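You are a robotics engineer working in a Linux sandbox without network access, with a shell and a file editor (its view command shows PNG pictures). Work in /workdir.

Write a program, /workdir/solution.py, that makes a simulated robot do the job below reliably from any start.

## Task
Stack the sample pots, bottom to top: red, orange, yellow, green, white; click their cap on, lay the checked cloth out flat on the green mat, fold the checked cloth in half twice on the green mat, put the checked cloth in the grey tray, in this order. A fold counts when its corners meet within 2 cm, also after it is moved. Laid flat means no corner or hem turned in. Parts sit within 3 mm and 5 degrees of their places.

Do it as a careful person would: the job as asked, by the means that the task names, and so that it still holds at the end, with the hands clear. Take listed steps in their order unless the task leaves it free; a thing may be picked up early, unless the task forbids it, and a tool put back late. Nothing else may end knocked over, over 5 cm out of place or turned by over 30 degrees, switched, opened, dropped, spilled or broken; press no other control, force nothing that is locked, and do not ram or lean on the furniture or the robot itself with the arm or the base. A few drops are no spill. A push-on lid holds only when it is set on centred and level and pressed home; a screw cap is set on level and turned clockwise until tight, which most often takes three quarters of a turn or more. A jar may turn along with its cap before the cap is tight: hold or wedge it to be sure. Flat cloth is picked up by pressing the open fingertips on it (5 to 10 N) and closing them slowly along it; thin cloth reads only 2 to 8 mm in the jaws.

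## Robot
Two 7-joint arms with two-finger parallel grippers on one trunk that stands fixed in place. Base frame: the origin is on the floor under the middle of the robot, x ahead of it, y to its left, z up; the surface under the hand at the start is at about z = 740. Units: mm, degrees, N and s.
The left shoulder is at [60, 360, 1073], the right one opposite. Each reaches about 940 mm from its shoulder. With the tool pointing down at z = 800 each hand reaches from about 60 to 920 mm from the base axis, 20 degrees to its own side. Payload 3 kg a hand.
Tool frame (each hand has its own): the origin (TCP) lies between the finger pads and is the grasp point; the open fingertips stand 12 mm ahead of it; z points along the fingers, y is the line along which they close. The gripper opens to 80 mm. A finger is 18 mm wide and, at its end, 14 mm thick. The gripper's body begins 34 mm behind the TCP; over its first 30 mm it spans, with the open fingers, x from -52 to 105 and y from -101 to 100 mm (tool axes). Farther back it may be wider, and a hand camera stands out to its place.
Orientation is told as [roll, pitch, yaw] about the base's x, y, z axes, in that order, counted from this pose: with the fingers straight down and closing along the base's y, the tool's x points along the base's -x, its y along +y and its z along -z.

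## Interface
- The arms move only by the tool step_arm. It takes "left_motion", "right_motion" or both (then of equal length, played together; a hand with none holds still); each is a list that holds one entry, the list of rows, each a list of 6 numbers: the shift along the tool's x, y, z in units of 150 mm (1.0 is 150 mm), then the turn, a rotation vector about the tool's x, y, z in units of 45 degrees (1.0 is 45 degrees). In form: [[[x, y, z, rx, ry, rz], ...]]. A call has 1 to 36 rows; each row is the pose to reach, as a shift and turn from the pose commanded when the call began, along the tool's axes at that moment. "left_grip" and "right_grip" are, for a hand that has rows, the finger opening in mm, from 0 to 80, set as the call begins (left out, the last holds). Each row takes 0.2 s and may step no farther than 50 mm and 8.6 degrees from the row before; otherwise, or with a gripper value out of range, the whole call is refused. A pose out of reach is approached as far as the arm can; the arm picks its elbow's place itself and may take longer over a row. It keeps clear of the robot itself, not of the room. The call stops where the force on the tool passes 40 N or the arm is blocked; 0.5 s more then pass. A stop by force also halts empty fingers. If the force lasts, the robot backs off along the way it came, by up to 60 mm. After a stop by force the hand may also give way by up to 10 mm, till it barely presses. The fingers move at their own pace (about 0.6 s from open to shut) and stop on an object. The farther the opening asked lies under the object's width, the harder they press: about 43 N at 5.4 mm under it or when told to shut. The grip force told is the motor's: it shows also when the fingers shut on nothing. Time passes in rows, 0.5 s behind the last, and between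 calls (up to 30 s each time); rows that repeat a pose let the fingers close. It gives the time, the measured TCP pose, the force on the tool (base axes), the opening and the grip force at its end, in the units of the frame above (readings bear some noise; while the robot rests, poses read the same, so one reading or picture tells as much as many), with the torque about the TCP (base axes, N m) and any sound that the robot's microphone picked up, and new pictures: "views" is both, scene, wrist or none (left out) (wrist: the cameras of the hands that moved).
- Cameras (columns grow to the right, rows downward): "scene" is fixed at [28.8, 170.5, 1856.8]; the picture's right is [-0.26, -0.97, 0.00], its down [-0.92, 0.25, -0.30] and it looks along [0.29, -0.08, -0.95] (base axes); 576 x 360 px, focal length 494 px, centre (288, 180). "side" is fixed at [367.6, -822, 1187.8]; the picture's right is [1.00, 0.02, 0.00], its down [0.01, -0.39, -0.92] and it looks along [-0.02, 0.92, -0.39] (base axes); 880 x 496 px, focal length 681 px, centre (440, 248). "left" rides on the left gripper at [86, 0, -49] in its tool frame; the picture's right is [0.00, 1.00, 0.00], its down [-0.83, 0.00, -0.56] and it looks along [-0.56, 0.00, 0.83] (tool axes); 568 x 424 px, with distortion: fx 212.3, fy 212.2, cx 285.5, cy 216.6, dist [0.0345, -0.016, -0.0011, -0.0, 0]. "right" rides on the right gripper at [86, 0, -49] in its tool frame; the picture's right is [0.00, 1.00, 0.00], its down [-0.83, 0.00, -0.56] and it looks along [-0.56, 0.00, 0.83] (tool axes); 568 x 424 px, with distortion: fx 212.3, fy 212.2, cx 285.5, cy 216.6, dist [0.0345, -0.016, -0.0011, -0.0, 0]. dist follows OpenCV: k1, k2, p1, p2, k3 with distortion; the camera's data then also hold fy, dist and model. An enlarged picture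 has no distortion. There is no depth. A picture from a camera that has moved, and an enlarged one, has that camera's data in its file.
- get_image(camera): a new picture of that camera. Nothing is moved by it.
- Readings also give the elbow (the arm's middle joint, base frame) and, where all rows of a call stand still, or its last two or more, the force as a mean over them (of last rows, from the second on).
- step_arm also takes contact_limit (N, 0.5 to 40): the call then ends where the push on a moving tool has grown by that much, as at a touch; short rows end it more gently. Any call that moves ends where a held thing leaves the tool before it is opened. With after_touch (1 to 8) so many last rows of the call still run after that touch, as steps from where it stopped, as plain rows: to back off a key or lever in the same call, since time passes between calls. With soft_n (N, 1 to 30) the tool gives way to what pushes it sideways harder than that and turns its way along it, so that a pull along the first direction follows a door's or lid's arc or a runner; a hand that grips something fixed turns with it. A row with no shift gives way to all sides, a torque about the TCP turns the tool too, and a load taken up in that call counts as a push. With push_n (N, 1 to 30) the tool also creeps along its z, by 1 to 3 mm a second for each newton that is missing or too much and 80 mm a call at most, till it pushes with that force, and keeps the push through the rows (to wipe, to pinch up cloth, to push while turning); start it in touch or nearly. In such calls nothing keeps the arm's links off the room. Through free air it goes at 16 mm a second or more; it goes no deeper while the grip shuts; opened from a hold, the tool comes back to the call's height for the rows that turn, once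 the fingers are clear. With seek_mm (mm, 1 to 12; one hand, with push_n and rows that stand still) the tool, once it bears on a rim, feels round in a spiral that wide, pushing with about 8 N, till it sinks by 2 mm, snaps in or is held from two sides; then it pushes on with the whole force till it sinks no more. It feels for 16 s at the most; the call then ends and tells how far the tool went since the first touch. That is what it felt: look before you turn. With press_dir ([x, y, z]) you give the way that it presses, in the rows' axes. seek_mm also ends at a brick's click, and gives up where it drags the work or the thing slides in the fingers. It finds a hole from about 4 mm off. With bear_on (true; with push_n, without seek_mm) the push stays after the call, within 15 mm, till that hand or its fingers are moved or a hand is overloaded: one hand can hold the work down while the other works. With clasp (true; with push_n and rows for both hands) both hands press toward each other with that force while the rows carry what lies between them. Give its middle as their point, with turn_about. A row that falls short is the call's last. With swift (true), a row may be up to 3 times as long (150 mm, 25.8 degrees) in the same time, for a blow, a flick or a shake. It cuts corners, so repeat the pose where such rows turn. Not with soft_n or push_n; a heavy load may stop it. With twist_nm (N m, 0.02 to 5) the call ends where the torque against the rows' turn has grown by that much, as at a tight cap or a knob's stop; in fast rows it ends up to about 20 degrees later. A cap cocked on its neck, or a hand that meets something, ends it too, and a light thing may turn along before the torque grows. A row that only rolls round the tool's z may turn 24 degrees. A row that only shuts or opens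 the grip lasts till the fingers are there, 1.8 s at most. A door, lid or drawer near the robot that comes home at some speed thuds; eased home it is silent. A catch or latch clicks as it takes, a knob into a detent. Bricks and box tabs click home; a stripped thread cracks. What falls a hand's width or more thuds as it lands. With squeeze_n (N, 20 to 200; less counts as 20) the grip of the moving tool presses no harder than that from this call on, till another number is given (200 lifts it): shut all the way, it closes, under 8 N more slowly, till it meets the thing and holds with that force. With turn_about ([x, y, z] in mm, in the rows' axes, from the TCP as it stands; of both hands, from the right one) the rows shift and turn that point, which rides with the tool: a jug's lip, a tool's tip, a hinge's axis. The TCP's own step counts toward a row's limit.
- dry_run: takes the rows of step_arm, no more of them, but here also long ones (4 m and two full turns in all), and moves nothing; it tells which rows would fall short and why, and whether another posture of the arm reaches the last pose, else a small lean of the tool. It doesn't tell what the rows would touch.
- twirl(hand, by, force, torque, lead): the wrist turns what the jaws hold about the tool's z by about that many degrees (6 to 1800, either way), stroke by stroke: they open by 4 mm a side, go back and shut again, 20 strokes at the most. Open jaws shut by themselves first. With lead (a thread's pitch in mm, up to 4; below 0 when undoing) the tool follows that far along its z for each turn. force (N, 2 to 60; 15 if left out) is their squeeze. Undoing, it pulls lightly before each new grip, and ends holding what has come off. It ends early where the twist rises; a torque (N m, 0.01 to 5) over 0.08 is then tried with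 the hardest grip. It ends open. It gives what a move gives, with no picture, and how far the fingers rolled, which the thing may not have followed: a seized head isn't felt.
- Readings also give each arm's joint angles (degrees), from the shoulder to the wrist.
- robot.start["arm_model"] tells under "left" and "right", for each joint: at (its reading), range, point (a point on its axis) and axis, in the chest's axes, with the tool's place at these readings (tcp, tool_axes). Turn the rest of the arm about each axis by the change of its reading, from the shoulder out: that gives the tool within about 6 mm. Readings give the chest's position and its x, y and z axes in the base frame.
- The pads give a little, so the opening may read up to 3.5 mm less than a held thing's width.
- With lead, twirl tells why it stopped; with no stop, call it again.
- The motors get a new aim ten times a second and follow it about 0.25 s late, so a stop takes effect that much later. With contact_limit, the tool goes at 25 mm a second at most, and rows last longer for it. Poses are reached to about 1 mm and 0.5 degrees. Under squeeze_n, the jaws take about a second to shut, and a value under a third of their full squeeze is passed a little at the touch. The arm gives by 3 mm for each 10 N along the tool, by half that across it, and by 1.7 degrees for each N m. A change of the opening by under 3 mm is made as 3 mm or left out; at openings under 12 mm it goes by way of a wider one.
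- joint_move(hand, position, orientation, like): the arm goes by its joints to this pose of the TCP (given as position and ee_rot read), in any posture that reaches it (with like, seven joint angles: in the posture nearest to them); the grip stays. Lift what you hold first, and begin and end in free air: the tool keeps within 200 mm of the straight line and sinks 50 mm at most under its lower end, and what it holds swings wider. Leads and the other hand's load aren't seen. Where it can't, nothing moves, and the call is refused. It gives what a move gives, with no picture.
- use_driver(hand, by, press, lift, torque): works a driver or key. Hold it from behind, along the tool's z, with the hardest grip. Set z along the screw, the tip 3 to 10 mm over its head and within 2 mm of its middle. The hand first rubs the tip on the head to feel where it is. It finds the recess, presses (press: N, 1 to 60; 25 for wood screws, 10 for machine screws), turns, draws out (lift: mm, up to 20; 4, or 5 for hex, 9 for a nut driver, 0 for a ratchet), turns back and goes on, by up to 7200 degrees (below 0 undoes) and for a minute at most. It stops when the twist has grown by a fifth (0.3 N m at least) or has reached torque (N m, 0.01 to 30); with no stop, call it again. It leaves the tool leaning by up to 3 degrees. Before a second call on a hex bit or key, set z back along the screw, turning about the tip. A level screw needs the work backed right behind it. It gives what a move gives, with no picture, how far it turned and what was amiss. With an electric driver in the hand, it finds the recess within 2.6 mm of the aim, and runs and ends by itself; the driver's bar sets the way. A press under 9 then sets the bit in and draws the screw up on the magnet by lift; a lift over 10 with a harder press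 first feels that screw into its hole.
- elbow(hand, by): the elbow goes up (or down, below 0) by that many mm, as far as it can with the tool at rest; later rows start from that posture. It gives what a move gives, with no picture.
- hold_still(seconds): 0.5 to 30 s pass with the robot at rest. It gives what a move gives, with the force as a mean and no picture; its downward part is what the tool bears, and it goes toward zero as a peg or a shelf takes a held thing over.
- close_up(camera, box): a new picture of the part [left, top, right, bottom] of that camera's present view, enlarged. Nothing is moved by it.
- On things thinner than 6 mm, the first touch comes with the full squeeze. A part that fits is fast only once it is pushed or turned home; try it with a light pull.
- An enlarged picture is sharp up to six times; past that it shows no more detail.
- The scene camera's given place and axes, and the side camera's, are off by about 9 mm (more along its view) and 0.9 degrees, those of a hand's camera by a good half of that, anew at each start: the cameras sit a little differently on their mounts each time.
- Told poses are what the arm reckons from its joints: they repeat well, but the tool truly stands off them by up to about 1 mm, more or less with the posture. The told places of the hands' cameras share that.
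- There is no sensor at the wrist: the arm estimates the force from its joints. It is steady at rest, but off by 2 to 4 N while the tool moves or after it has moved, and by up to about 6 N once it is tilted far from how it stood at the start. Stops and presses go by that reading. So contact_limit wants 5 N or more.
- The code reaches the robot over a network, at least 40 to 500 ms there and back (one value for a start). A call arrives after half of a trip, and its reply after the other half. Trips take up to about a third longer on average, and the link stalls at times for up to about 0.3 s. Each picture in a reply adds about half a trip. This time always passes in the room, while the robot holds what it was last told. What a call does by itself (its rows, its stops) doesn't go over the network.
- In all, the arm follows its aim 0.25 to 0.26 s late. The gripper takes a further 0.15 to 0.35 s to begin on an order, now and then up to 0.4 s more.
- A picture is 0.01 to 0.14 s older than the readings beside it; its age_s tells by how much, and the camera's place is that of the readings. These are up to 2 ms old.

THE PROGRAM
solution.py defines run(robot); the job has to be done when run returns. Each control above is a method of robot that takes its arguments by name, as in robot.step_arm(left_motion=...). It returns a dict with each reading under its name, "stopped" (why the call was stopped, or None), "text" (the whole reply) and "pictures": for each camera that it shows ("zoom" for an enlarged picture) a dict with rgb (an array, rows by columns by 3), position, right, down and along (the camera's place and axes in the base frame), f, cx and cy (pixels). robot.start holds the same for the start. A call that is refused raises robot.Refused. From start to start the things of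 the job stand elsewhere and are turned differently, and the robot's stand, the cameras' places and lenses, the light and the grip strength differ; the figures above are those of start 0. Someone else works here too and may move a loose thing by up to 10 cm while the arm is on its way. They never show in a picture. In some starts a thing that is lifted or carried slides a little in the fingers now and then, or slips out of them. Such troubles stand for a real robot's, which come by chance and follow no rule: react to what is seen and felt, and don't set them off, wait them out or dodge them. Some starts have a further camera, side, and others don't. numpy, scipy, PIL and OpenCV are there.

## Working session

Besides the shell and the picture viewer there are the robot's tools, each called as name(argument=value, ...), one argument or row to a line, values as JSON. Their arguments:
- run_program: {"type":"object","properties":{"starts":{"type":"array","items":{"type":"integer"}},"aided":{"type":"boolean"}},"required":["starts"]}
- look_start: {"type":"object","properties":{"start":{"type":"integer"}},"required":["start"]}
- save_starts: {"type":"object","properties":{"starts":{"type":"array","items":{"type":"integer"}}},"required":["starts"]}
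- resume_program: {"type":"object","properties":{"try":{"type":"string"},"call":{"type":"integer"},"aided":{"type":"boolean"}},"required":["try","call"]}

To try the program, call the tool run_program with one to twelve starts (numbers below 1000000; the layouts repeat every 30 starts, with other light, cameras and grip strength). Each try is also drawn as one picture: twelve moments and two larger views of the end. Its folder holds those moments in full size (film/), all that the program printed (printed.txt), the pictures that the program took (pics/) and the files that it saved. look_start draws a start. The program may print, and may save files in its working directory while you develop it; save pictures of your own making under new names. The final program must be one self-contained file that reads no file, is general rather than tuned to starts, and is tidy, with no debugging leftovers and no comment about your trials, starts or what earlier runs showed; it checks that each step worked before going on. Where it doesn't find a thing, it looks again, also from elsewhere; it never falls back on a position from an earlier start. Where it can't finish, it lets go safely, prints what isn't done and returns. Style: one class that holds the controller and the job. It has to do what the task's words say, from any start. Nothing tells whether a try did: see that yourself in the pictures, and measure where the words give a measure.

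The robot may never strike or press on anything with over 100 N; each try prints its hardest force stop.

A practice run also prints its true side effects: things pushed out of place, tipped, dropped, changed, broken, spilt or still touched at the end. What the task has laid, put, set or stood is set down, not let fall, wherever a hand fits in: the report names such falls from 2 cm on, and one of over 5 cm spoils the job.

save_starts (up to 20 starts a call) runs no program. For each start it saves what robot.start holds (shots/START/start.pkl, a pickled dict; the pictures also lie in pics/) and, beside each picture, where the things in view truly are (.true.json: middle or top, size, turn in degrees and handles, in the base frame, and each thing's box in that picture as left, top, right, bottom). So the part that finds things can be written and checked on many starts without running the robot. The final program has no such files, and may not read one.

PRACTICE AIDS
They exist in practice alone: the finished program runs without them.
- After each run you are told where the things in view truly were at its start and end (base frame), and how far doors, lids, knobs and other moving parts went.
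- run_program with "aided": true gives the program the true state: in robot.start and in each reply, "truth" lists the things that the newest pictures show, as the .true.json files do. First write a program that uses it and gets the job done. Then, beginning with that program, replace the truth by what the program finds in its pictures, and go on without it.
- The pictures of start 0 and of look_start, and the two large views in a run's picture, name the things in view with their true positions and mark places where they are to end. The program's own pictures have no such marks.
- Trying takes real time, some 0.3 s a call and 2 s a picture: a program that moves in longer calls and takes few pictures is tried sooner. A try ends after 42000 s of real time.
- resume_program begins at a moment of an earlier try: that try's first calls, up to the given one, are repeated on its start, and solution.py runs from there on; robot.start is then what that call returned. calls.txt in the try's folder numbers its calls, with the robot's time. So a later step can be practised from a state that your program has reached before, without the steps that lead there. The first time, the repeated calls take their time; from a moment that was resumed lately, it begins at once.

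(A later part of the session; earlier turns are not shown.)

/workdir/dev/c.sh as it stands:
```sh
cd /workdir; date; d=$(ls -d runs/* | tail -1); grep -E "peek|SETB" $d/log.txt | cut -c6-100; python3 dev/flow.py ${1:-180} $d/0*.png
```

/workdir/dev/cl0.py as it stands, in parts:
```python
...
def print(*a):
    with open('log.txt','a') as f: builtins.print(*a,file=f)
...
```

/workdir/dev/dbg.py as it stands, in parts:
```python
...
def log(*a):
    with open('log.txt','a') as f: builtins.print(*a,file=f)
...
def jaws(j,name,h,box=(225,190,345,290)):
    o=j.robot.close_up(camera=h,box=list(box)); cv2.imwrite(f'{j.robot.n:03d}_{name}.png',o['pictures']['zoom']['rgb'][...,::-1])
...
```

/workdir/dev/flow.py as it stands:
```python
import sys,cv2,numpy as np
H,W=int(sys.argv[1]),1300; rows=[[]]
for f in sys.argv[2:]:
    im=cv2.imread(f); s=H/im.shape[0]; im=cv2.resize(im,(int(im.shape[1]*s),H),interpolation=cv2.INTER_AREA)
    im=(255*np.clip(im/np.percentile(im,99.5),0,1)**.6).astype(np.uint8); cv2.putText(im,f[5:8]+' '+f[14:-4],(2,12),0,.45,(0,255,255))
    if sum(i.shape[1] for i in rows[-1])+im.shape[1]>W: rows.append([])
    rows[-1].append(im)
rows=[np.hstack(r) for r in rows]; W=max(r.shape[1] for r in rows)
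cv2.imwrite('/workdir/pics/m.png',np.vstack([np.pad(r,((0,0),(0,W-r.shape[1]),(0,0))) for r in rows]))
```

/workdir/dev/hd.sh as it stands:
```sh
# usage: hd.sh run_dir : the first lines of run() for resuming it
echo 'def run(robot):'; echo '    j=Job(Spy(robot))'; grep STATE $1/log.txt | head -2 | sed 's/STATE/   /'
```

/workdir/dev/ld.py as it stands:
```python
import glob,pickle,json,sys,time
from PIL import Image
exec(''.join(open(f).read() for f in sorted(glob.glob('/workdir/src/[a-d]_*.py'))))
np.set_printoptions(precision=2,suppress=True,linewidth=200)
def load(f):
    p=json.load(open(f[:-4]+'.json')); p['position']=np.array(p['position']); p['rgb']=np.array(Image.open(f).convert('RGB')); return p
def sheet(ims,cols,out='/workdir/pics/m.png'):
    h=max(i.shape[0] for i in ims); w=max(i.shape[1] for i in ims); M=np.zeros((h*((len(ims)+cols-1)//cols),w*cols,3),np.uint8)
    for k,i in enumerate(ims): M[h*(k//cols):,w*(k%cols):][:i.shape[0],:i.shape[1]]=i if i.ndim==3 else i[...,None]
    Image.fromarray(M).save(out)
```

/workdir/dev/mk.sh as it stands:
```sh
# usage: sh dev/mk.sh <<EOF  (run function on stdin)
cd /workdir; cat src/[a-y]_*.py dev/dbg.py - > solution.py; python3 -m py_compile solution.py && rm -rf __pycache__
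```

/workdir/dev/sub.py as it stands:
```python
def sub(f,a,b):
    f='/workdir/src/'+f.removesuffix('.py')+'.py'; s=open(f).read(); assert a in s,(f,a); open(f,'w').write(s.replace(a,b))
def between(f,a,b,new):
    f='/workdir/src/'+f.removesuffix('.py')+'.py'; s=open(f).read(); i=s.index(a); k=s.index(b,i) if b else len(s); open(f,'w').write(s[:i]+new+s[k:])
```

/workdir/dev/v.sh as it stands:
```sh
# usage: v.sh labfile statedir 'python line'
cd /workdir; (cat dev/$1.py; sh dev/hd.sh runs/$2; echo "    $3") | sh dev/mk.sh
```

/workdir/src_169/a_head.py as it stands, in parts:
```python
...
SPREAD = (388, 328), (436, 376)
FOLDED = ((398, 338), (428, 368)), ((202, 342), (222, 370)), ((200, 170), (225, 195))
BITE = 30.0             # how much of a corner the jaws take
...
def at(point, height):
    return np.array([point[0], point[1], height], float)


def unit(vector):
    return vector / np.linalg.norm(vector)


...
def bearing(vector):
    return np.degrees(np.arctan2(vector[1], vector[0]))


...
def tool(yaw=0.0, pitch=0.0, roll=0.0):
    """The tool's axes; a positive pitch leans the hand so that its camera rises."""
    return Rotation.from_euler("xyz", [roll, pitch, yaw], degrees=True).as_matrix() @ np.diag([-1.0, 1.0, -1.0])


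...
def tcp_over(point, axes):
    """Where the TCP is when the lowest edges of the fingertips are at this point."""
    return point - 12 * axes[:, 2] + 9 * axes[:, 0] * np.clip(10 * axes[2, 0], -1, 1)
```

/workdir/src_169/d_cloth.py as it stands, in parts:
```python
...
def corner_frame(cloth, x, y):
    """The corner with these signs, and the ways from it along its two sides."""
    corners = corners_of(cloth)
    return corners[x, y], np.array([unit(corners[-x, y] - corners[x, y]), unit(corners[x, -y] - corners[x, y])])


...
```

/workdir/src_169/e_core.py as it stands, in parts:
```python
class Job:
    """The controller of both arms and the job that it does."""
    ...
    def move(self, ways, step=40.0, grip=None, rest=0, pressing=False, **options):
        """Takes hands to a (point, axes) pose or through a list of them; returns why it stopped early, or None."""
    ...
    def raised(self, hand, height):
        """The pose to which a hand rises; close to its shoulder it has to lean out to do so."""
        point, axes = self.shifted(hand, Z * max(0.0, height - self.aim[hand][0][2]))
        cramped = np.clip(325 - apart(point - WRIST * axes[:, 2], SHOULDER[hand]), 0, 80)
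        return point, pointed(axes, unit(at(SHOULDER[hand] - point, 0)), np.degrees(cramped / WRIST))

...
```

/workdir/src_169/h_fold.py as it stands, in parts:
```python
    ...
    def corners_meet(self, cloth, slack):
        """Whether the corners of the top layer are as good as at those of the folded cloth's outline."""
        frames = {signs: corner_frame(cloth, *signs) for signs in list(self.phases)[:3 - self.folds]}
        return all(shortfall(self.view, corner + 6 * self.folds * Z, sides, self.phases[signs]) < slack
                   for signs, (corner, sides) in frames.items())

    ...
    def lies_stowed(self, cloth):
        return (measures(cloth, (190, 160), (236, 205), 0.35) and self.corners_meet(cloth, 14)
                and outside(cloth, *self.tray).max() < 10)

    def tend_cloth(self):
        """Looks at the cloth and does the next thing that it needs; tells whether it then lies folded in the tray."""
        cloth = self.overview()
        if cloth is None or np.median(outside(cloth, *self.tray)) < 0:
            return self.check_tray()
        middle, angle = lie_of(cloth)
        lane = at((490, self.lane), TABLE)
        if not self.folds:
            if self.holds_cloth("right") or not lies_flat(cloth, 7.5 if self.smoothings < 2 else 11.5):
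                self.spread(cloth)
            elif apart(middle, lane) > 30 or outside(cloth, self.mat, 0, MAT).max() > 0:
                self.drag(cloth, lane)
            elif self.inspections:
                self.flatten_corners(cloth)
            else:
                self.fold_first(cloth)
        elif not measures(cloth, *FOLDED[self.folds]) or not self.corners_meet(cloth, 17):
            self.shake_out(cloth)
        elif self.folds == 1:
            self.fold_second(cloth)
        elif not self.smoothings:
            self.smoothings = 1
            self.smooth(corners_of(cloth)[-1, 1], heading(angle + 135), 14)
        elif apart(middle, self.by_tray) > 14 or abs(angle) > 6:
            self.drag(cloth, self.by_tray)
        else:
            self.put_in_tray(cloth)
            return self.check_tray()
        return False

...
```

View /workdir/pics/m.png

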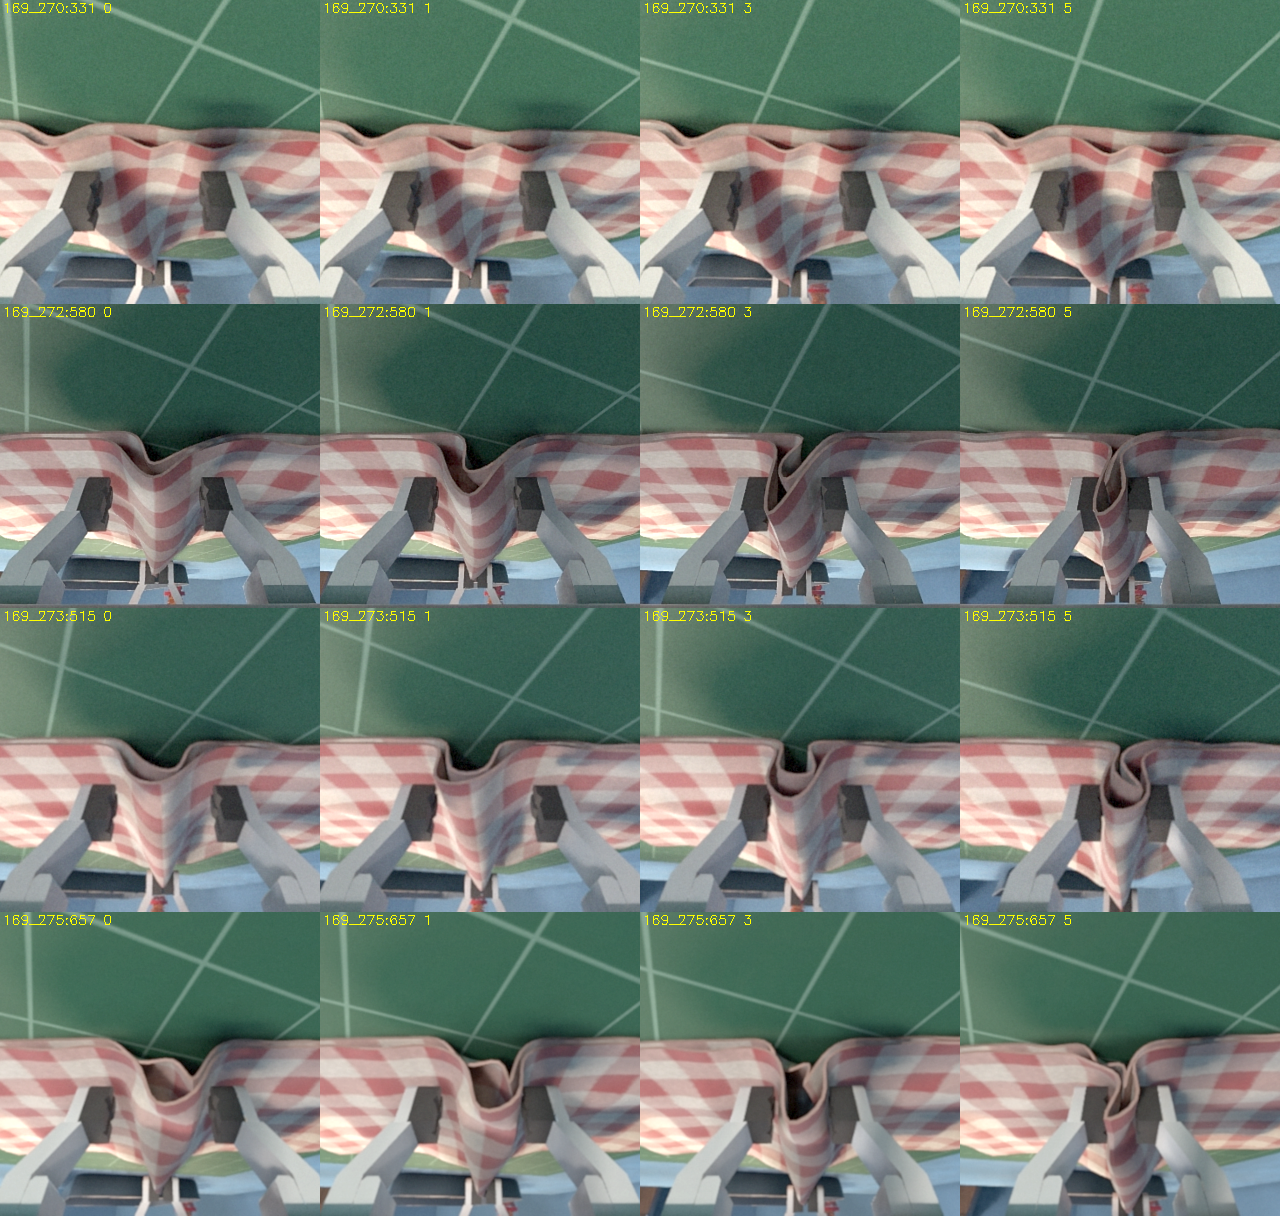

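View /workdir/pics/m2.png

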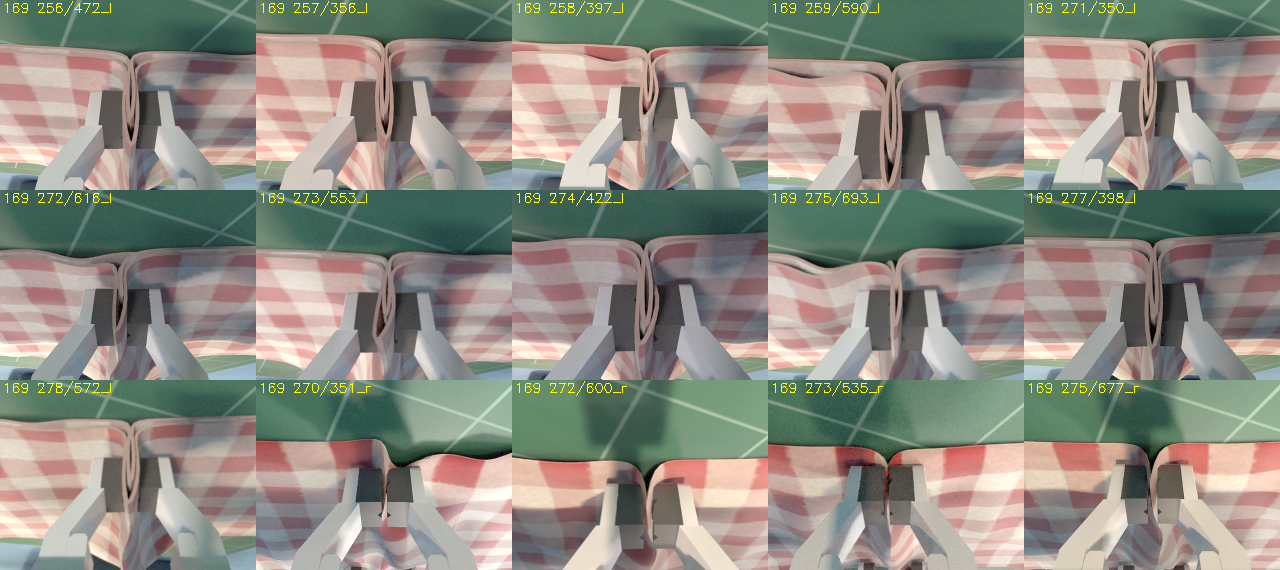

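```bash
cd /workdir; cat dev/sv.py; python3 dev/sv.py 5 'runs/169_*/*second_view.pkl'; for s in 271 277 256 259; do grep -E "^(cloth|intray)" runs/169_start$s/log.txt | tail -8 | cut -c1-170; echo; done; grep -h "limit at" runs/169_*/log.txt | cut -c1-200
```

```text
exec(open('/workdir/dev/ld.py').read())
ims=[]
for f in sorted(sum((glob.glob(a) for a in sys.argv[2:]),[])):
    pic,tr,mat,_=pickle.load(open(f,'rb')); c=np.array(tr['checked cloth']['own_corners'])
    g=level_grid(c.mean(0)+[12,-12,0],(45,45),.27); rgb=colours_at(pic,g)[0].copy()
    for p in c:
        q=pic['position']+(p-pic['position'])*(g[0,0,2]-pic['position'][2])/(p[2]-pic['position'][2])
        cv2.circle(rgb,(int((q[1]-g[0,0,1])/.27),int((q[0]-g[0,0,0])/.27)),3,(0,255,255) if p[2]==c[:,2].max() else (0,0,255),-1)
    cv2.putText(rgb,f"{f[14:21]} m{np.linalg.norm(c-c[:,None],axis=2).max():.0f} {(pic['position']-c.mean(0)).astype(int)}",(2,14),0,.45,(255,255,0)); ims.append(rgb)
sheet(ims,int(sys.argv[1]))
cloth 1.019 [417 418 358 352] 0.995 [5, 5, 4] [[304, 56, 741], [650, 72, 744], [638, 477, 744], [287, 461, 747]] 0.99 top753 d[346, 351, 405, 405, 532, 537]
cloth 1.018 [416 419 356 353] 0.995 [6, 6, 6] [[304, 56, 741], [650, 72, 744], [638, 477, 744], [287, 461, 747]] 0.99 top753 d[346, 351, 405, 405, 532, 537]
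cloth 0.519 [210 210 359 359] 0.996 [5, 4, 2] [[286, 293, 741], [612, 427, 746], [614, 424, 754], [292, 288, 749]] 0.51 top757 d[8, 11, 348, 349, 352, 353]
cloth 0.269 [213 214 186 182] 0.989 [7, 5, 3] [[342, 266, 746], [346, 268, 742], [354, 269, 741], [353, 263, 756]] 0.26 top758 d[6, 8, 13, 15, 16, 16]
cloth 0.269 [212 214 186 182] 0.988 [7, 4, 4] [[342, 266, 745], [346, 268, 741], [354, 269, 741], [352, 264, 754]] 0.26 top755 d[6, 8, 13, 13, 14, 14]
cloth 0.269 [213 215 185 181] 0.991 [7, 4, 4] [[312, 231, 745], [316, 233, 741], [324, 235, 741], [323, 229, 754]] 0.25 top755 d[6, 8, 13, 14, 14, 15]
cloth 0.355 [267 271 202 195] 0.961 [21, 14, 14] [[510, -41, 755], [513, -40, 748], [519, -40, 745], [520, -48, 764]] 0.26 top767 d[6, 7, 13, 15, 19, 20]
intray 0.111 [212 213 186 178] 0.414 [23, 19, 14] [[510, -41, 755], [513, -40, 748], [519, -40, 745], [520, -48, 764]] 0.26 top767 d[6, 7, 13, 15, 19, 20]

cloth 1.032 [419 419 357 357] 0.999 [7, 5, 4] [[300, 131, 741], [650, 143, 745], [640, 552, 741], [292, 540, 748]] 1.0 top750 d[348, 350, 409, 409, 534, 541]
cloth 1.027 [419 417 355 356] 0.999 [6, 5, 5] [[300, 131, 741], [650, 143, 745], [640, 552, 741], [292, 540, 748]] 1.0 top750 d[348, 350, 409, 409, 534, 541]
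cloth 0.516 [209 208 359 358] 0.997 [6, 5, 2] [[286, 366, 744], [612, 500, 743], [611, 497, 750], [291, 362, 751]] 0.51 top752 d[7, 9, 347, 349, 350, 352]
cloth 0.27 [209 216 189 182] 0.991 [10, 3, 3] [[341, 339, 753], [343, 341, 748], [353, 345, 741], [356, 340, 758]] 0.26 top758 d[5, 12, 15, 16, 17, 18]
cloth 0.27 [209 216 189 182] 0.992 [9, 3, 3] [[340, 340, 750], [342, 341, 747], [353, 345, 741], [353, 342, 755]] 0.26 top756 d[3, 13, 13, 14, 14, 16]
cloth 0.27 [208 217 187 181] 0.996 [9, 3, 3] [[312, 329, 750], [314, 331, 747], [324, 335, 741], [325, 332, 755]] 0.26 top756 d[4, 12, 13, 14, 14, 16]
cloth 0.355 [262 274 204 195] 0.96 [21, 15, 14] [[505, 63, 756], [506, 64, 751], [515, 66, 745], [517, 60, 763]] 0.26 top765 d[5, 11, 14, 15, 16, 19]
intray 0.11 [210 214 193 171] 0.41 [21, 19, 14] [[505, 63, 756], [506, 64, 751], [515, 66, 745], [517, 60, 763]] 0.26 top765 d[5, 11, 14, 15, 16, 19]

cloth 1.032 [424 416 358 359] 0.991 [11, 6, 5] [[654, 64, 741], [302, 64, 745], [294, 473, 745], [639, 472, 749]] 1.0 top749 d[345, 352, 408, 409, 529, 544]
cloth 1.027 [420 415 356 359] 0.995 [7, 7, 3] [[654, 64, 741], [302, 64, 745], [294, 473, 745], [639, 472, 749]] 1.0 top749 d[345, 352, 408, 409, 529, 544]
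cloth 0.522 [210 209 362 360] 0.997 [4, 2, 2] [[616, 430, 741], [292, 293, 744], [288, 291, 752], [608, 421, 751]] 0.51 top753 d[9, 15, 341, 345, 351, 356]
cloth 0.275 [211 217 190 182] 0.994 [10, 3, 2] [[340, 265, 743], [341, 259, 748], [351, 270, 756], [350, 265, 741]] 0.27 top761 d[7, 10, 12, 15, 16, 17]
cloth 0.275 [211 218 190 183] 0.994 [10, 3, 2] [[340, 265, 743], [341, 259, 745], [350, 271, 751], [350, 265, 741]] 0.27 top761 d[6, 10, 11, 11, 14, 16]
cloth 0.275 [211 217 188 183] 0.998 [9, 2, 2] [[314, 231, 743], [315, 225, 745], [323, 237, 751], [324, 232, 741]] 0.27 top761 d[6, 10, 11, 12, 13, 15]
cloth 0.422 [268 263 229 237] 0.984 [15, 13, 12] [[475, -61, 747], [477, -67, 751], [484, -58, 759], [482, -58, 745]] 0.26 top763 d[7, 7, 11, 13, 14, 15]
intray 0.123 [211 220 188 178] 0.451 [13, 11, 11] [[475, -61, 747], [477, -67, 751], [484, -58, 759], [482, -58, 745]] 0.26 top763 d[7, 7, 11, 13, 14, 15]

cloth 1.023 [421 417 356 355] 0.993 [7, 7, 4] [[316, 138, 741], [661, 141, 743], [659, 547, 748], [309, 544, 745]] 0.99 top749 d[345, 350, 406, 406, 533, 535]
cloth 1.021 [419 416 355 355] 0.996 [7, 6, 4] [[319, 140, 741], [664, 145, 743], [661, 552, 748], [311, 547, 745]] 0.99 top749 d[345, 350, 407, 407, 534, 535]
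cloth 0.517 [210 209 357 359] 0.997 [7, 5, 3] [[287, 364, 741], [609, 502, 745], [611, 498, 755], [288, 362, 748]] 0.51 top755 d[7, 10, 350, 350, 350, 350]
cloth 0.269 [211 212 188 181] 0.991 [8, 3, 3] [[341, 337, 748], [342, 338, 741], [348, 342, 741], [347, 338, 755]] 0.26 top757 d[7, 7, 9, 11, 14, 14]
cloth 0.268 [211 214 188 181] 0.988 [7, 4, 3] [[341, 337, 746], [341, 339, 741], [348, 342, 741], [347, 339, 753]] 0.26 top757 d[5, 7, 9, 9, 12, 13]
cloth 0.268 [209 213 187 182] 0.994 [7, 3, 3] [[314, 327, 746], [314, 329, 741], [320, 332, 741], [320, 329, 753]] 0.26 top757 d[5, 6, 9, 9, 12, 13]
cloth 0.358 [267 273 200 196] 0.968 [15, 15, 13] [[509, 57, 751], [509, 58, 745], [514, 60, 745], [515, 58, 758]] 0.26 top764 d[5, 6, 8, 9, 13, 14]
intray 0.112 [212 214 191 174] 0.415 [20, 19, 14] [[509, 57, 751], [509, 58, 745], [514, 60, 745], [515, 58, 758]] 0.26 top764 d[5, 6, 8, 9, 13, 14]

#270 505.2 uncurl<lay_by_hem l[298.5 452.6 756.1] [-0.4 28.1 48.5] F0.9 o32.2 g0 j3=-9  stopped in row 1 (left hand): the force on the tool passed its limit at 46 N 
#255 551.3 uncurl<lay_by_hem l[313.2 452.3 756.6] [ 0.1 25.2 46.6] F0.2 o10.0 g0 j3=-7  stopped in row 1 (left hand): the force on the tool passed its limit at 51 N 
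#603 1297.7 uncurl<flatten_corners l[301.  450.4 757. ] [-0.6 27.8 46.8] F-0.5 o19.6 g0 j3=-36  stopped in row 1 (left hand): the force on the tool passed its limit at 56 N 
#604 1299.1 uncurl<flatten_corners l[302.5 449.3 756. ] [-0.1 28.1 47. ] F5.3 o9.2 g0 j3=-36  stopped in row 1 (left hand): the force on the tool passed its limit at 50 N 
#358 624.9 uncurl<lay_by_hem l[298.1 427.1 757. ] [-0.1 27.6 48.9] F0.1 o13.4 g0 j3=-6  stopped in row 1 (left hand): the force on the tool passed its limit at 51 N 
#359 626.7 uncurl<lay_by_hem l[290.2 433.4 756.4] [-0.3 28.  48.9] F1.0 o31.4 g0 j3=-7  stopped in row 1 (left hand): the force on the tool passed its limit at 42 N 
#426 746.4 uncurl<lay_by_hem l[302.6 421.7 756.1] [-0.8 28.  47.1] F5.5 o31.9 g0 j3=-10  stopped in row 1 (left hand): the force on the tool passed its limit at 52 N 
```

View /workdir/pics/m.png

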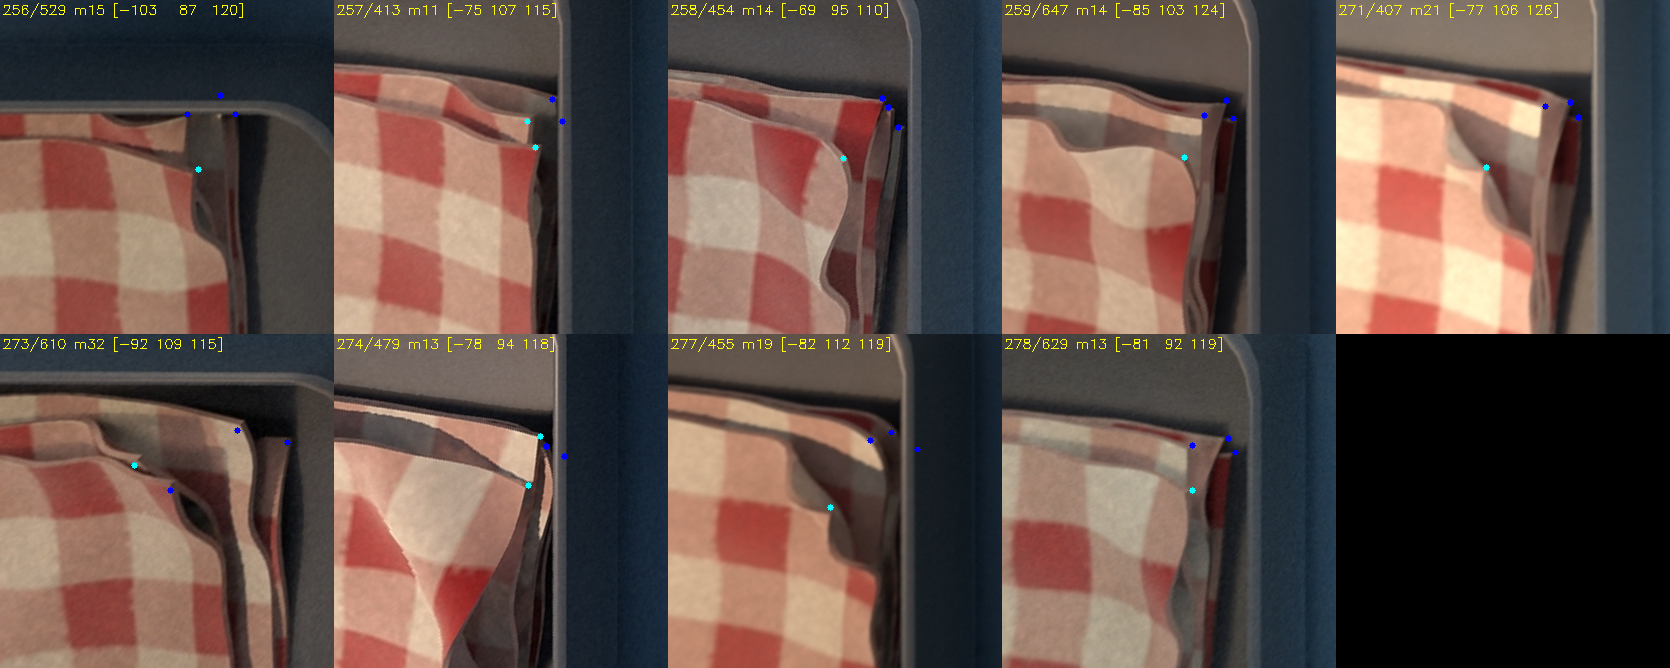

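```bash
cd /workdir; python3 - <<'EOF'
import glob,re,numpy as np
for d in sorted(glob.glob('runs/14[05]_*')+glob.glob('runs/156_*')+glob.glob('runs/169_*')):
    L=open(d+'/log.txt').read().split('\n'); n=''
    rows=[]
    for i,l in enumerate(L):
        if l.startswith('#'): n=l.split()[0]
        m=re.match(r'(cloth|intray) (0\.[12]\d*) (\[.*?\]) ([\d.]+) (\[.*?\]) (\[\[.*\]\])',l)
        if m:
            c=np.array(eval(m.group(6))); M=np.linalg.norm(c-c[:,None],axis=2).max()
            if M<60 and (m.group(1)=='intray' or float(m.group(2))>.25):
                c=c[c[:,2].argsort()]; sf=[x for x in L[i+1:i+6] if x.startswith('shortfall')]
                r=(f"{d[5:8]}_{d[-3:]}{n}",m.group(1),m.group(2),m.group(3),m.group(5),sf[0][9:] if sf else '-',(c[1:]-c[0]).T.tolist(),'m',int(M),'xy',int(np.linalg.norm((c-c[:,None])[...,:2],axis=2).max()))
                if rows and rows[-1][1]=='cloth'==r[1] and int(n[1:])-int(rows[-1][0].split('#')[1])<20: rows.pop()
                rows.append(r)
    for r in rows: print(*r)
EOF
```

```text
140_218#1 cloth 0.276 [210 216 190 185] [6, 3, 2] - [[-8, -9, -2], [0, -6, -3], [2, 3, 8]] m 11 xy 10
140_218#29 intray 0.179 [209 225 204 111] [17, 15, 10] - [[1, -2, -2], [-4, -15, -6], [18, 19, 20]] m 24 xy 15
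145_223#358 cloth 0.267 [210 217 182 182] [8, 4, 3]  7.2 [[8, -4, 2], [5, -2, -1], [0, 4, 8]] m 14 xy 13
145_223#389 intray 0.198 [214 228 176 174] [13, 11, 9]  13.0 [[7, -2, 5], [9, -8, -7], [0, 4, 9]] m 19 xy 19
145_225#342 cloth 0.273 [210 216 191 181] [7, 4, 2]  14.6 [[-16, -15, -5], [-3, -12, 1], [2, 5, 13]] m 19 xy 19
145_225#373 intray 0.208 [211 233 186 169] [18, 11, 9] - [[-14, -13, 2], [-10, -20, -12], [2, 6, 11]] m 24 xy 23
145_226#429 cloth 0.269 [211 213 184 182] [6, 4, 2]  8.3 [[-7, -11, -2], [-2, -6, -11], [5, 7, 14]] m 17 xy 12
145_226#460 intray 0.193 [211 223 171 183] [14, 12, 12]  12.3 [[-10, -7, 1], [-13, -5, -21], [10, 10, 15]] m 25 xy 21
145_227#356 cloth 0.267 [210 214 184 181] [8, 3, 2]  9.7 [[6, -3, 5], [2, -3, -2], [0, 5, 11]] m 12 xy 10
145_227#387 intray 0.199 [256 262 204 207] [30, 23, 22] - [[5, -2, 6], [5, -5, -4], [0, 4, 11]] m 14 xy 12
145_228#394 cloth 0.268 [211 215 184 182] [5, 4, 3]  7.4 [[-5, -9, 0], [-3, -5, -6], [2, 3, 10]] m 11 xy 10
145_228#425 intray 0.2 [208 224 177 178] [12, 9, 8]  13.7 [[-9, -6, 1], [-13, -6, -15], [3, 3, 10]] m 18 xy 15
145_229#682 cloth 0.267 [211 214 184 180] [8, 3, 3]  8.6 [[10, -3, 6], [7, -1, -3], [2, 2, 14]] m 16 xy 15
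145_229#713 intray 0.206 [210 222 189 177] [13, 11, 10]  16.2 [[-9, -11, 0], [-10, -16, -18], [1, 3, 11]] m 21 xy 19
145_240#653 cloth 0.269 [209 213 185 182] [5, 3, 3]  10.7 [[-4, -10, 1], [-6, -7, -12], [1, 5, 17]] m 20 xy 12
145_240#684 intray 0.203 [212 219 180 181] [14, 12, 11]  15.5 [[-5, -8, 4], [-7, -11, -20], [4, 9, 18]] m 27 xy 20
145_241#392 cloth 0.27 [212 211 191 183] [8, 6, 3]  19.9 [[8, -5, 22], [7, 2, 5], [0, 3, 11]] m 28 xy 27
156_244#762 cloth 0.274 [209 216 192 184] [9, 4, 3]  16.6 [[-19, -19, -6], [-5, -11, 1], [3, 5, 10]] m 22 xy 21
156_245#744 cloth 0.286 [213 243 206 180] [36, 10, 10] - [[30, 35, 41], [8, 32, 36], [7, 7, 15]] m 56 xy 54
156_246#571 cloth 0.269 [210 215 184 182] [4, 3, 2]  9.7 [[-5, -4, 1], [-1, -4, 5], [4, 5, 6]] m 10 xy 10
156_246#598 intray 0.118 [211 215 184 179] [12, 11, 10]  6.4 [[-4, -3, 3], [1, -1, 5], [4, 6, 7]] m 9 xy 8
156_248#366 cloth 0.275 [210 217 190 183] [10, 2, 2]  15.3 [[-6, 1, -10], [-1, 3, -8], [1, 8, 11]] m 16 xy 15
156_248#393 intray 0.117 [216 215 194 177] [15, 14, 12]  11.7 [[-5, 2, -9], [-1, 0, -7], [1, 9, 11]] m 15 xy 13
156_249#480 cloth 0.283 [213 228 195 185] [10, 10, 10] - [[-19, -23, -10], [-4, -21, -12], [1, 12, 15]] m 33 xy 31
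156_250#611 cloth 0.272 [211 216 189 182] [9, 4, 3]  15.7 [[9, 2, 9], [4, -8, 6], [1, 5, 16]] m 19 xy 15
156_250#638 intray 0.109 [210 214 184 178] [21, 17, 15]  11.7 [[7, 3, 10], [4, -8, 1], [1, 7, 17]] m 19 xy 12
156_253#446 cloth 0.275 [211 216 190 182] [8, 3, 2]  15.1 [[-10, -11, -2], [0, -8, 4], [2, 6, 11]] m 15 xy 15
156_253#473 intray 0.118 [214 214 191 178] [14, 11, 11]  12.0 [[-10, -10, -1], [0, -7, 2], [3, 9, 15]] m 15 xy 12
156_255#525 cloth 0.275 [211 215 191 181] [7, 2, 2]  14.1 [[-12, -14, -3], [8, -4, 12], [1, 10, 13]] m 19 xy 19
156_255#552 intray 0.121 [211 216 192 181] [17, 12, 11]  11.1 [[-10, -12, 1], [7, -3, 8], [2, 11, 16]] m 17 xy 17
169_256#498 cloth 0.275 [211 217 188 183] [9, 2, 2]  12.5 [[-10, -9, -1], [-1, -7, 5], [2, 4, 10]] m 15 xy 14
169_256#525 intray 0.123 [211 220 188 178] [13, 11, 11]  10.2 [[-7, -5, 2], [-3, -9, 0], [2, 6, 14]] m 15 xy 11
169_257#382 cloth 0.27 [210 215 187 182] [7, 3, 2]  12.1 [[-8, -7, 1], [-2, -3, 2], [3, 7, 8]] m 11 xy 9
169_257#409 intray 0.117 [214 215 190 179] [13, 12, 11]  11.0 [[-8, -6, 1], [0, -1, 1], [3, 9, 9]] m 10 xy 9
169_258#423 cloth 0.269 [210 216 185 182] [7, 3, 3]  8.2 [[-12, -8, -2], [-5, -2, -5], [2, 3, 12]] m 14 xy 13
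169_258#450 intray 0.109 [213 206 192 171] [16, 15, 13]  5.4 [[-7, -10, 0], [-1, -2, -4], [2, 3, 12]] m 13 xy 10
169_259#616 cloth 0.268 [209 213 187 182] [7, 3, 3]  10.2 [[6, 0, 6], [3, -2, 0], [0, 5, 12]] m 13 xy 7
169_259#643 intray 0.112 [212 214 191 174] [20, 19, 14]  9.4 [[5, 0, 6], [2, -1, 0], [0, 6, 13]] m 14 xy 6
169_271#376 cloth 0.269 [213 215 185 181] [7, 4, 4]  9.4 [[8, -4, 7], [2, -2, -4], [0, 4, 13]] m 15 xy 12
169_271#403 intray 0.111 [212 213 186 178] [23, 19, 14]  4.8 [[-6, -9, 1], [0, -1, -8], [3, 10, 19]] m 20 xy 12
169_272#627 cloth 0.285 [210 230 211 180] [33, 8, 3] - [[-5, -42, -8], [0, -25, -13], [1, 2, 12]] m 48 xy 48
169_273#579 cloth 0.277 [213 221 191 182] [11, 7, 4]  13.5 [[13, 9, 0], [1, -4, -14], [0, 14, 16]] m 25 xy 19
169_273#606 intray 0.124 [207 238 196 184] [23, 21, 11] - [[-11, 0, -8], [-6, -18, -25], [10, 16, 18]] m 31 xy 26
169_274#448 cloth 0.267 [213 215 183 181] [5, 5, 4]  6.7 [[-12, -7, -4], [-4, -2, -5], [5, 5, 7]] m 13 xy 12
169_274#475 intray 0.111 [211 212 188 179] [20, 14, 11]  6.9 [[-6, -10, 3], [-1, -1, -4], [5, 7, 7]] m 13 xy 13
169_277#424 cloth 0.27 [208 217 187 181] [9, 3, 3]  12.2 [[-10, -12, 1], [-4, -6, -3], [6, 9, 14]] m 16 xy 13
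169_277#451 intray 0.11 [210 214 193 171] [21, 19, 14]  7.5 [[-9, -10, 2], [-2, -3, -6], [6, 11, 18]] m 19 xy 12
169_278#598 cloth 0.274 [213 217 187 184] [8, 4, 3]  10.6 [[7, -1, 7], [3, -5, 1], [0, 5, 10]] m 12 xy 11
169_278#625 intray 0.111 [212 212 189 175] [23, 22, 12]  5.4 [[4, -2, 6], [2, -5, -1], [0, 6, 11]] m 12 xy 9
```

```bash
cd /workdir; python3 - <<'EOF'
exec(open('dev/sub.py').read())
sub('h_fold','self.corners_meet(cloth, 17)','self.corners_meet(cloth, 16)')
sub('h_fold','(236, 205), 0.35','(226, 200), 0.35')
sub('a_head','((200, 170), (225, 195))','((200, 170), (220, 193))')
EOF
grep -nE "^#(39[5-9]|40[0-9]) " runs/169_start271/log.txt | cut -c1-150; cat > dev/lab_3.py <<'EOF'
peek=lambda *a:0
def corners(j): return np.array(j.robot.truth['checked cloth']['own_corners'],float)
def look(j,name):
    j.robot.get_image(camera='scene'); q=corners(j); q=q[q[:,2].argsort()]
    log('peek',name,(q[1:]-q[0]).T.round().astype(int).tolist(),'m',round(np.linalg.norm(q[:,None]-q,axis=-1).max(),1),j.state['right_force'][2])
def pat(j,steps):
    j.folds=2; c=Job.cloth_in_tray0(j); corner,sides=corner_frame(c,-1,1); inward=unit(sides.sum(0)); look(j,f'start {corner}{corners(j)[0]}')
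    A=tool(bearing(inward)+90)
    for st in steps:
        P=[(tcp_over(corner+r*inward+(4+h)*Z,A),A) for r,h in st]
        j.move({'right':[(at(P[0][0],830),A),(at(P[0][0],785),A)]},grip=0); j.move({'right':P},step=4,rest=3,pressing=True); jaws(j,'pat','right',(165,200,405,380)); look(j,'down')
        j.move({'right':j.raised('right',830)}); look(j,str(st))
EOF
sh dev/v.sh lab_3 169_start271 'pat(j,[[(16,8)],[(16,4.5)],[(16,2)],[(26,3)],[(50,12),(14,12),(14,3)]])'
```

```text
396:#395 672.5 carry<put_in_tray r[462.3 -69.1 835.8] [-0.2  0.3 45. ] F2.4 o3.8 g21 j3=41 
397:#396 680.3 carry<put_in_tray r[ 629.1 -231.1  777.4] [-0.5  0.  45. ] F3.5 o3.8 g22 j3=29 
398:#397 681.2 carry<put_in_tray r[ 623.9 -225.6  765.3] [-0.5  0.  44.9] F5.2 o3.8 g21 j3=28 
399:#398 682.6 put_in_tray<tend_cloth r[ 623.7 -225.6  764.1] [-0.5  0.  44.9] F3.8 o33.8 g0 j3=28 
400:#399 686.4 put_in_tray<tend_cloth r[ 637.5 -239.4  884. ] [-0.5  0.  44.9] F2.2 o33.8 g0 j3=37 
401:#400 688.3 let_go<put_down l[ 495.6  545.4 1049.5] [ 0.   0.  -0.1] F0.6 o40.4 g0 j3=-31 r[ 637.5 -239.4  884.1] [-0.5  0.  44.9] F2.3 o39.8 g0 j3
402:#401 689.1 let_go<put_down l[ 495.6  545.3 1049.5] [ 0.   0.  -0.2] F0.6 o40.4 g0 j3=-31 r[ 637.5 -239.4  884.1] [-0.5  0.  44.9] F2.4 o39.8 g0 j3
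403:#402 690.0 park<check_tray l[ 493.4  546.4 1049.1] [ 0.   0.  -0.2] F0.1 o40.4 g0 j3=-31 
404:#403 692.4 cloth_in_tray<check_tray r[ 547.   -48.  1034.4] [-0.5 14.7 -0.7] F0.9 o79.8 g0 j3=46 
407:#406 695.1 second_view<check_tray r[491.4 -12.  834.6] [  0.2  -8.3 -52.5] F3.6 o79.8 g0 j3=24 
408:#408 696.3 second_view<check_tray r[491.2 -11.8 950.1] [  0.1  -8.2 -52.4] F0.4 o79.8 g0 j3=30 
411:#409 699.1 let_go<put_down l[ 493.6  546.3 1049.1] [ 0.   0.  -0.2] F0.9 o40.4 g0 j3=-31 r[491.2 -11.9 949.8] [  0.1  -8.2 -52.4] F0.7 o39.8 g0 j3
```

resume_program(
  try="169_start271",
  call=403,
  aided=true,
)

```text
start 271: the program ran to its end; ended at 722 s after 34 calls; force stops 0; side effects: none; picture: runs/170_start271/film.png
truly, at the start (base frame, mm): red sample pot middle [408.0, -1.0, 760.0], turned -73.0 degrees; orange sample pot middle [286.0, -239.0, 760.0], turned -174.0 degrees; yellow sample pot middle [363.0, -256.0, 760.0], turned 92.0 degrees; green sample pot middle [403.0, -148.0, 760.0], turned -98.0 degrees; white sample pot middle [304.0, -26.0, 760.0], turned -91.0 degrees; black pot cap middle [321.0, -100.0, 748.0], turned -170.0 degrees; checked cloth middle [503.0, 198.0, 765.0], its own corners [[478.0, 144.0, 742.0], [548.0, 99.0, 743.0], [448.0, 193.0, 741.0], [447.0, 354.0, 741.0]], 17% lying open; green mat top [498.0, 295.0, 740.0], turned -90.0 degrees; grey tray top [573.0, -145.0, 744.0], turned -90.0 degrees; grey tray middle [573.0, -145.0, 755.0], turned -90.0 degrees
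truly, at the end (base frame, mm): red sample pot middle [751.0, -213.0, 760.0], turned -129.0 degrees; orange sample pot middle [752.0, -213.0, 794.0], turned 137.0 degrees; yellow sample pot middle [752.0, -213.0, 828.0], turned 42.0 degrees; green sample pot middle [751.0, -213.0, 862.0], turned -147.0 degrees; white sample pot middle [751.0, -213.0, 896.0], turned -112.0 degrees; black pot cap middle [751.0, -213.0, 919.0], turned 140.0 degrees; checked cloth middle [584.0, -144.0, 747.0], its own corners [[508.0, -35.0, 750.0], [511.0, -34.0, 745.0], [518.0, -34.0, 745.0], [516.0, -37.0, 757.0]], 26% lying open; green mat top [498.0, 295.0, 740.0], turned -90.0 degrees; grey tray top [578.0, -147.0, 744.0], turned -91.0 degrees; grey tray middle [578.0, -147.0, 755.0], turned -91.0 degrees; yellow t-shirt middle [392.0, 744.0, 770.0], its own corners (two of the hem, then the upper outer ends) [[314.0, 765.0, 742.0], [380.0, 716.0, 744.0], [379.0, 659.0, 741.0], [337.0, 834.0, 741.0]], the middle of its top edge [490.0, 720.0, 749.0], 17% lying open
```

```bash
cd /workdir; sed -i 's/cut -c6-100/cut -c6-160/' dev/c.sh; sh dev/c.sh 190
```

```text
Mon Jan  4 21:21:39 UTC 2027
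start [510.5 -36.2 740. ][510. -41. 755.] [[-6, -9, 1], [0, -1, -8], [3, 10, 19]] m 20.6 2.1
down [[-8, -10, 6], [-1, -2, -12], [1, 5, 5]] m 18.9 3.2
[(16, 8)] [[8, -3, 13], [1, -1, -11], [0, 6, 16]] m 23.4 3.0
down [[-8, 6, -10], [-1, -13, -1], [2, 3, 4]] m 20.0 8.6
[(16, 4.5)] [[7, -3, 12], [1, -1, -11], [0, 5, 15]] m 22.1 0.2
down [[-7, -10, 7], [0, -1, -12], [1, 3, 3]] m 20.2 11.3
[(16, 2)] [[7, -3, 12], [1, 0, -11], [0, 5, 15]] m 22.1 2.5
down [[-8, 7, -10], [0, -14, -1], [1, 3, 6]] m 21.6 9.7
[(26, 3)] [[7, -3, 13], [0, -1, -12], [0, 6, 15]] m 23.2 1.1
down [[-7, -9, -3], [-1, -2, -1], [1, 2, 3]] m 9.4 5.9
[(50, 12), (14, 12), (14, 3)] [[7, -3, 5], [0, -1, -3], [0, 5, 12]] m 13.3 1.8
```

View /workdir/pics/m.png

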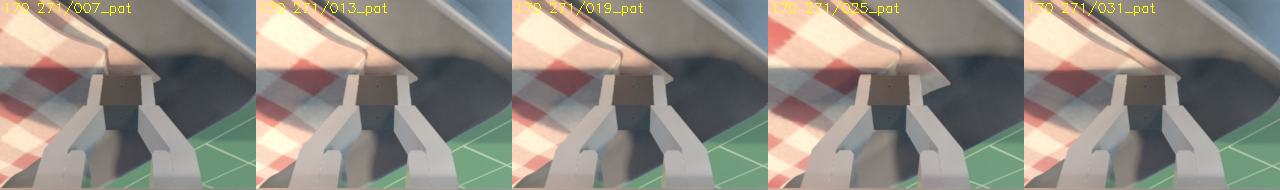

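```bash
cd /workdir; sh dev/v.sh lab_3 169_start271 'pat(j,[[(60,14),(16,14),(16,4.5)],[(60,12),(14,12),(14,4.5)]])'
```

```text
(no output)
```

resume_program(
  try="169_start271",
  call=403,
  aided=true,
)

```text
start 271: the program ran to its end; ended at 710 s after 16 calls; force stops 0; side effects: none; picture: runs/171_start271/film.png
truly, at the start (base frame, mm): red sample pot middle [408.0, -1.0, 760.0], turned -73.0 degrees; orange sample pot middle [286.0, -239.0, 760.0], turned -174.0 degrees; yellow sample pot middle [363.0, -256.0, 760.0], turned 92.0 degrees; green sample pot middle [403.0, -148.0, 760.0], turned -98.0 degrees; white sample pot middle [304.0, -26.0, 760.0], turned -91.0 degrees; black pot cap middle [321.0, -100.0, 748.0], turned -170.0 degrees; checked cloth middle [503.0, 198.0, 765.0], its own corners [[478.0, 144.0, 742.0], [548.0, 99.0, 743.0], [448.0, 193.0, 741.0], [447.0, 354.0, 741.0]], 17% lying open; green mat top [498.0, 295.0, 740.0], turned -90.0 degrees; grey tray top [573.0, -145.0, 744.0], turned -90.0 degrees; grey tray middle [573.0, -145.0, 755.0], turned -90.0 degrees
truly, at the end (base frame, mm): red sample pot middle [751.0, -213.0, 760.0], turned -129.0 degrees; orange sample pot middle [752.0, -213.0, 794.0], turned 137.0 degrees; yellow sample pot middle [752.0, -213.0, 828.0], turned 42.0 degrees; green sample pot middle [751.0, -213.0, 862.0], turned -147.0 degrees; white sample pot middle [751.0, -213.0, 896.0], turned -112.0 degrees; black pot cap middle [751.0, -213.0, 919.0], turned 140.0 degrees; checked cloth middle [584.0, -149.0, 748.0], its own corners [[509.0, -41.0, 752.0], [512.0, -40.0, 746.0], [519.0, -40.0, 745.0], [519.0, -45.0, 760.0]], 26% lying open; green mat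 top [498.0, 295.0, 740.0], turned -90.0 degrees; grey tray top [573.0, -145.0, 744.0], turned -90.0 degrees; grey tray middle [573.0, -145.0, 755.0], turned -90.0 degrees; yellow t-shirt middle [392.0, 744.0, 770.0], its own corners (two of the hem, then the upper outer ends) [[314.0, 765.0, 742.0], [380.0, 716.0, 744.0], [379.0, 659.0, 741.0], [337.0, 834.0, 741.0]], the middle of its top edge [490.0, 720.0, 749.0], 17% lying open
```

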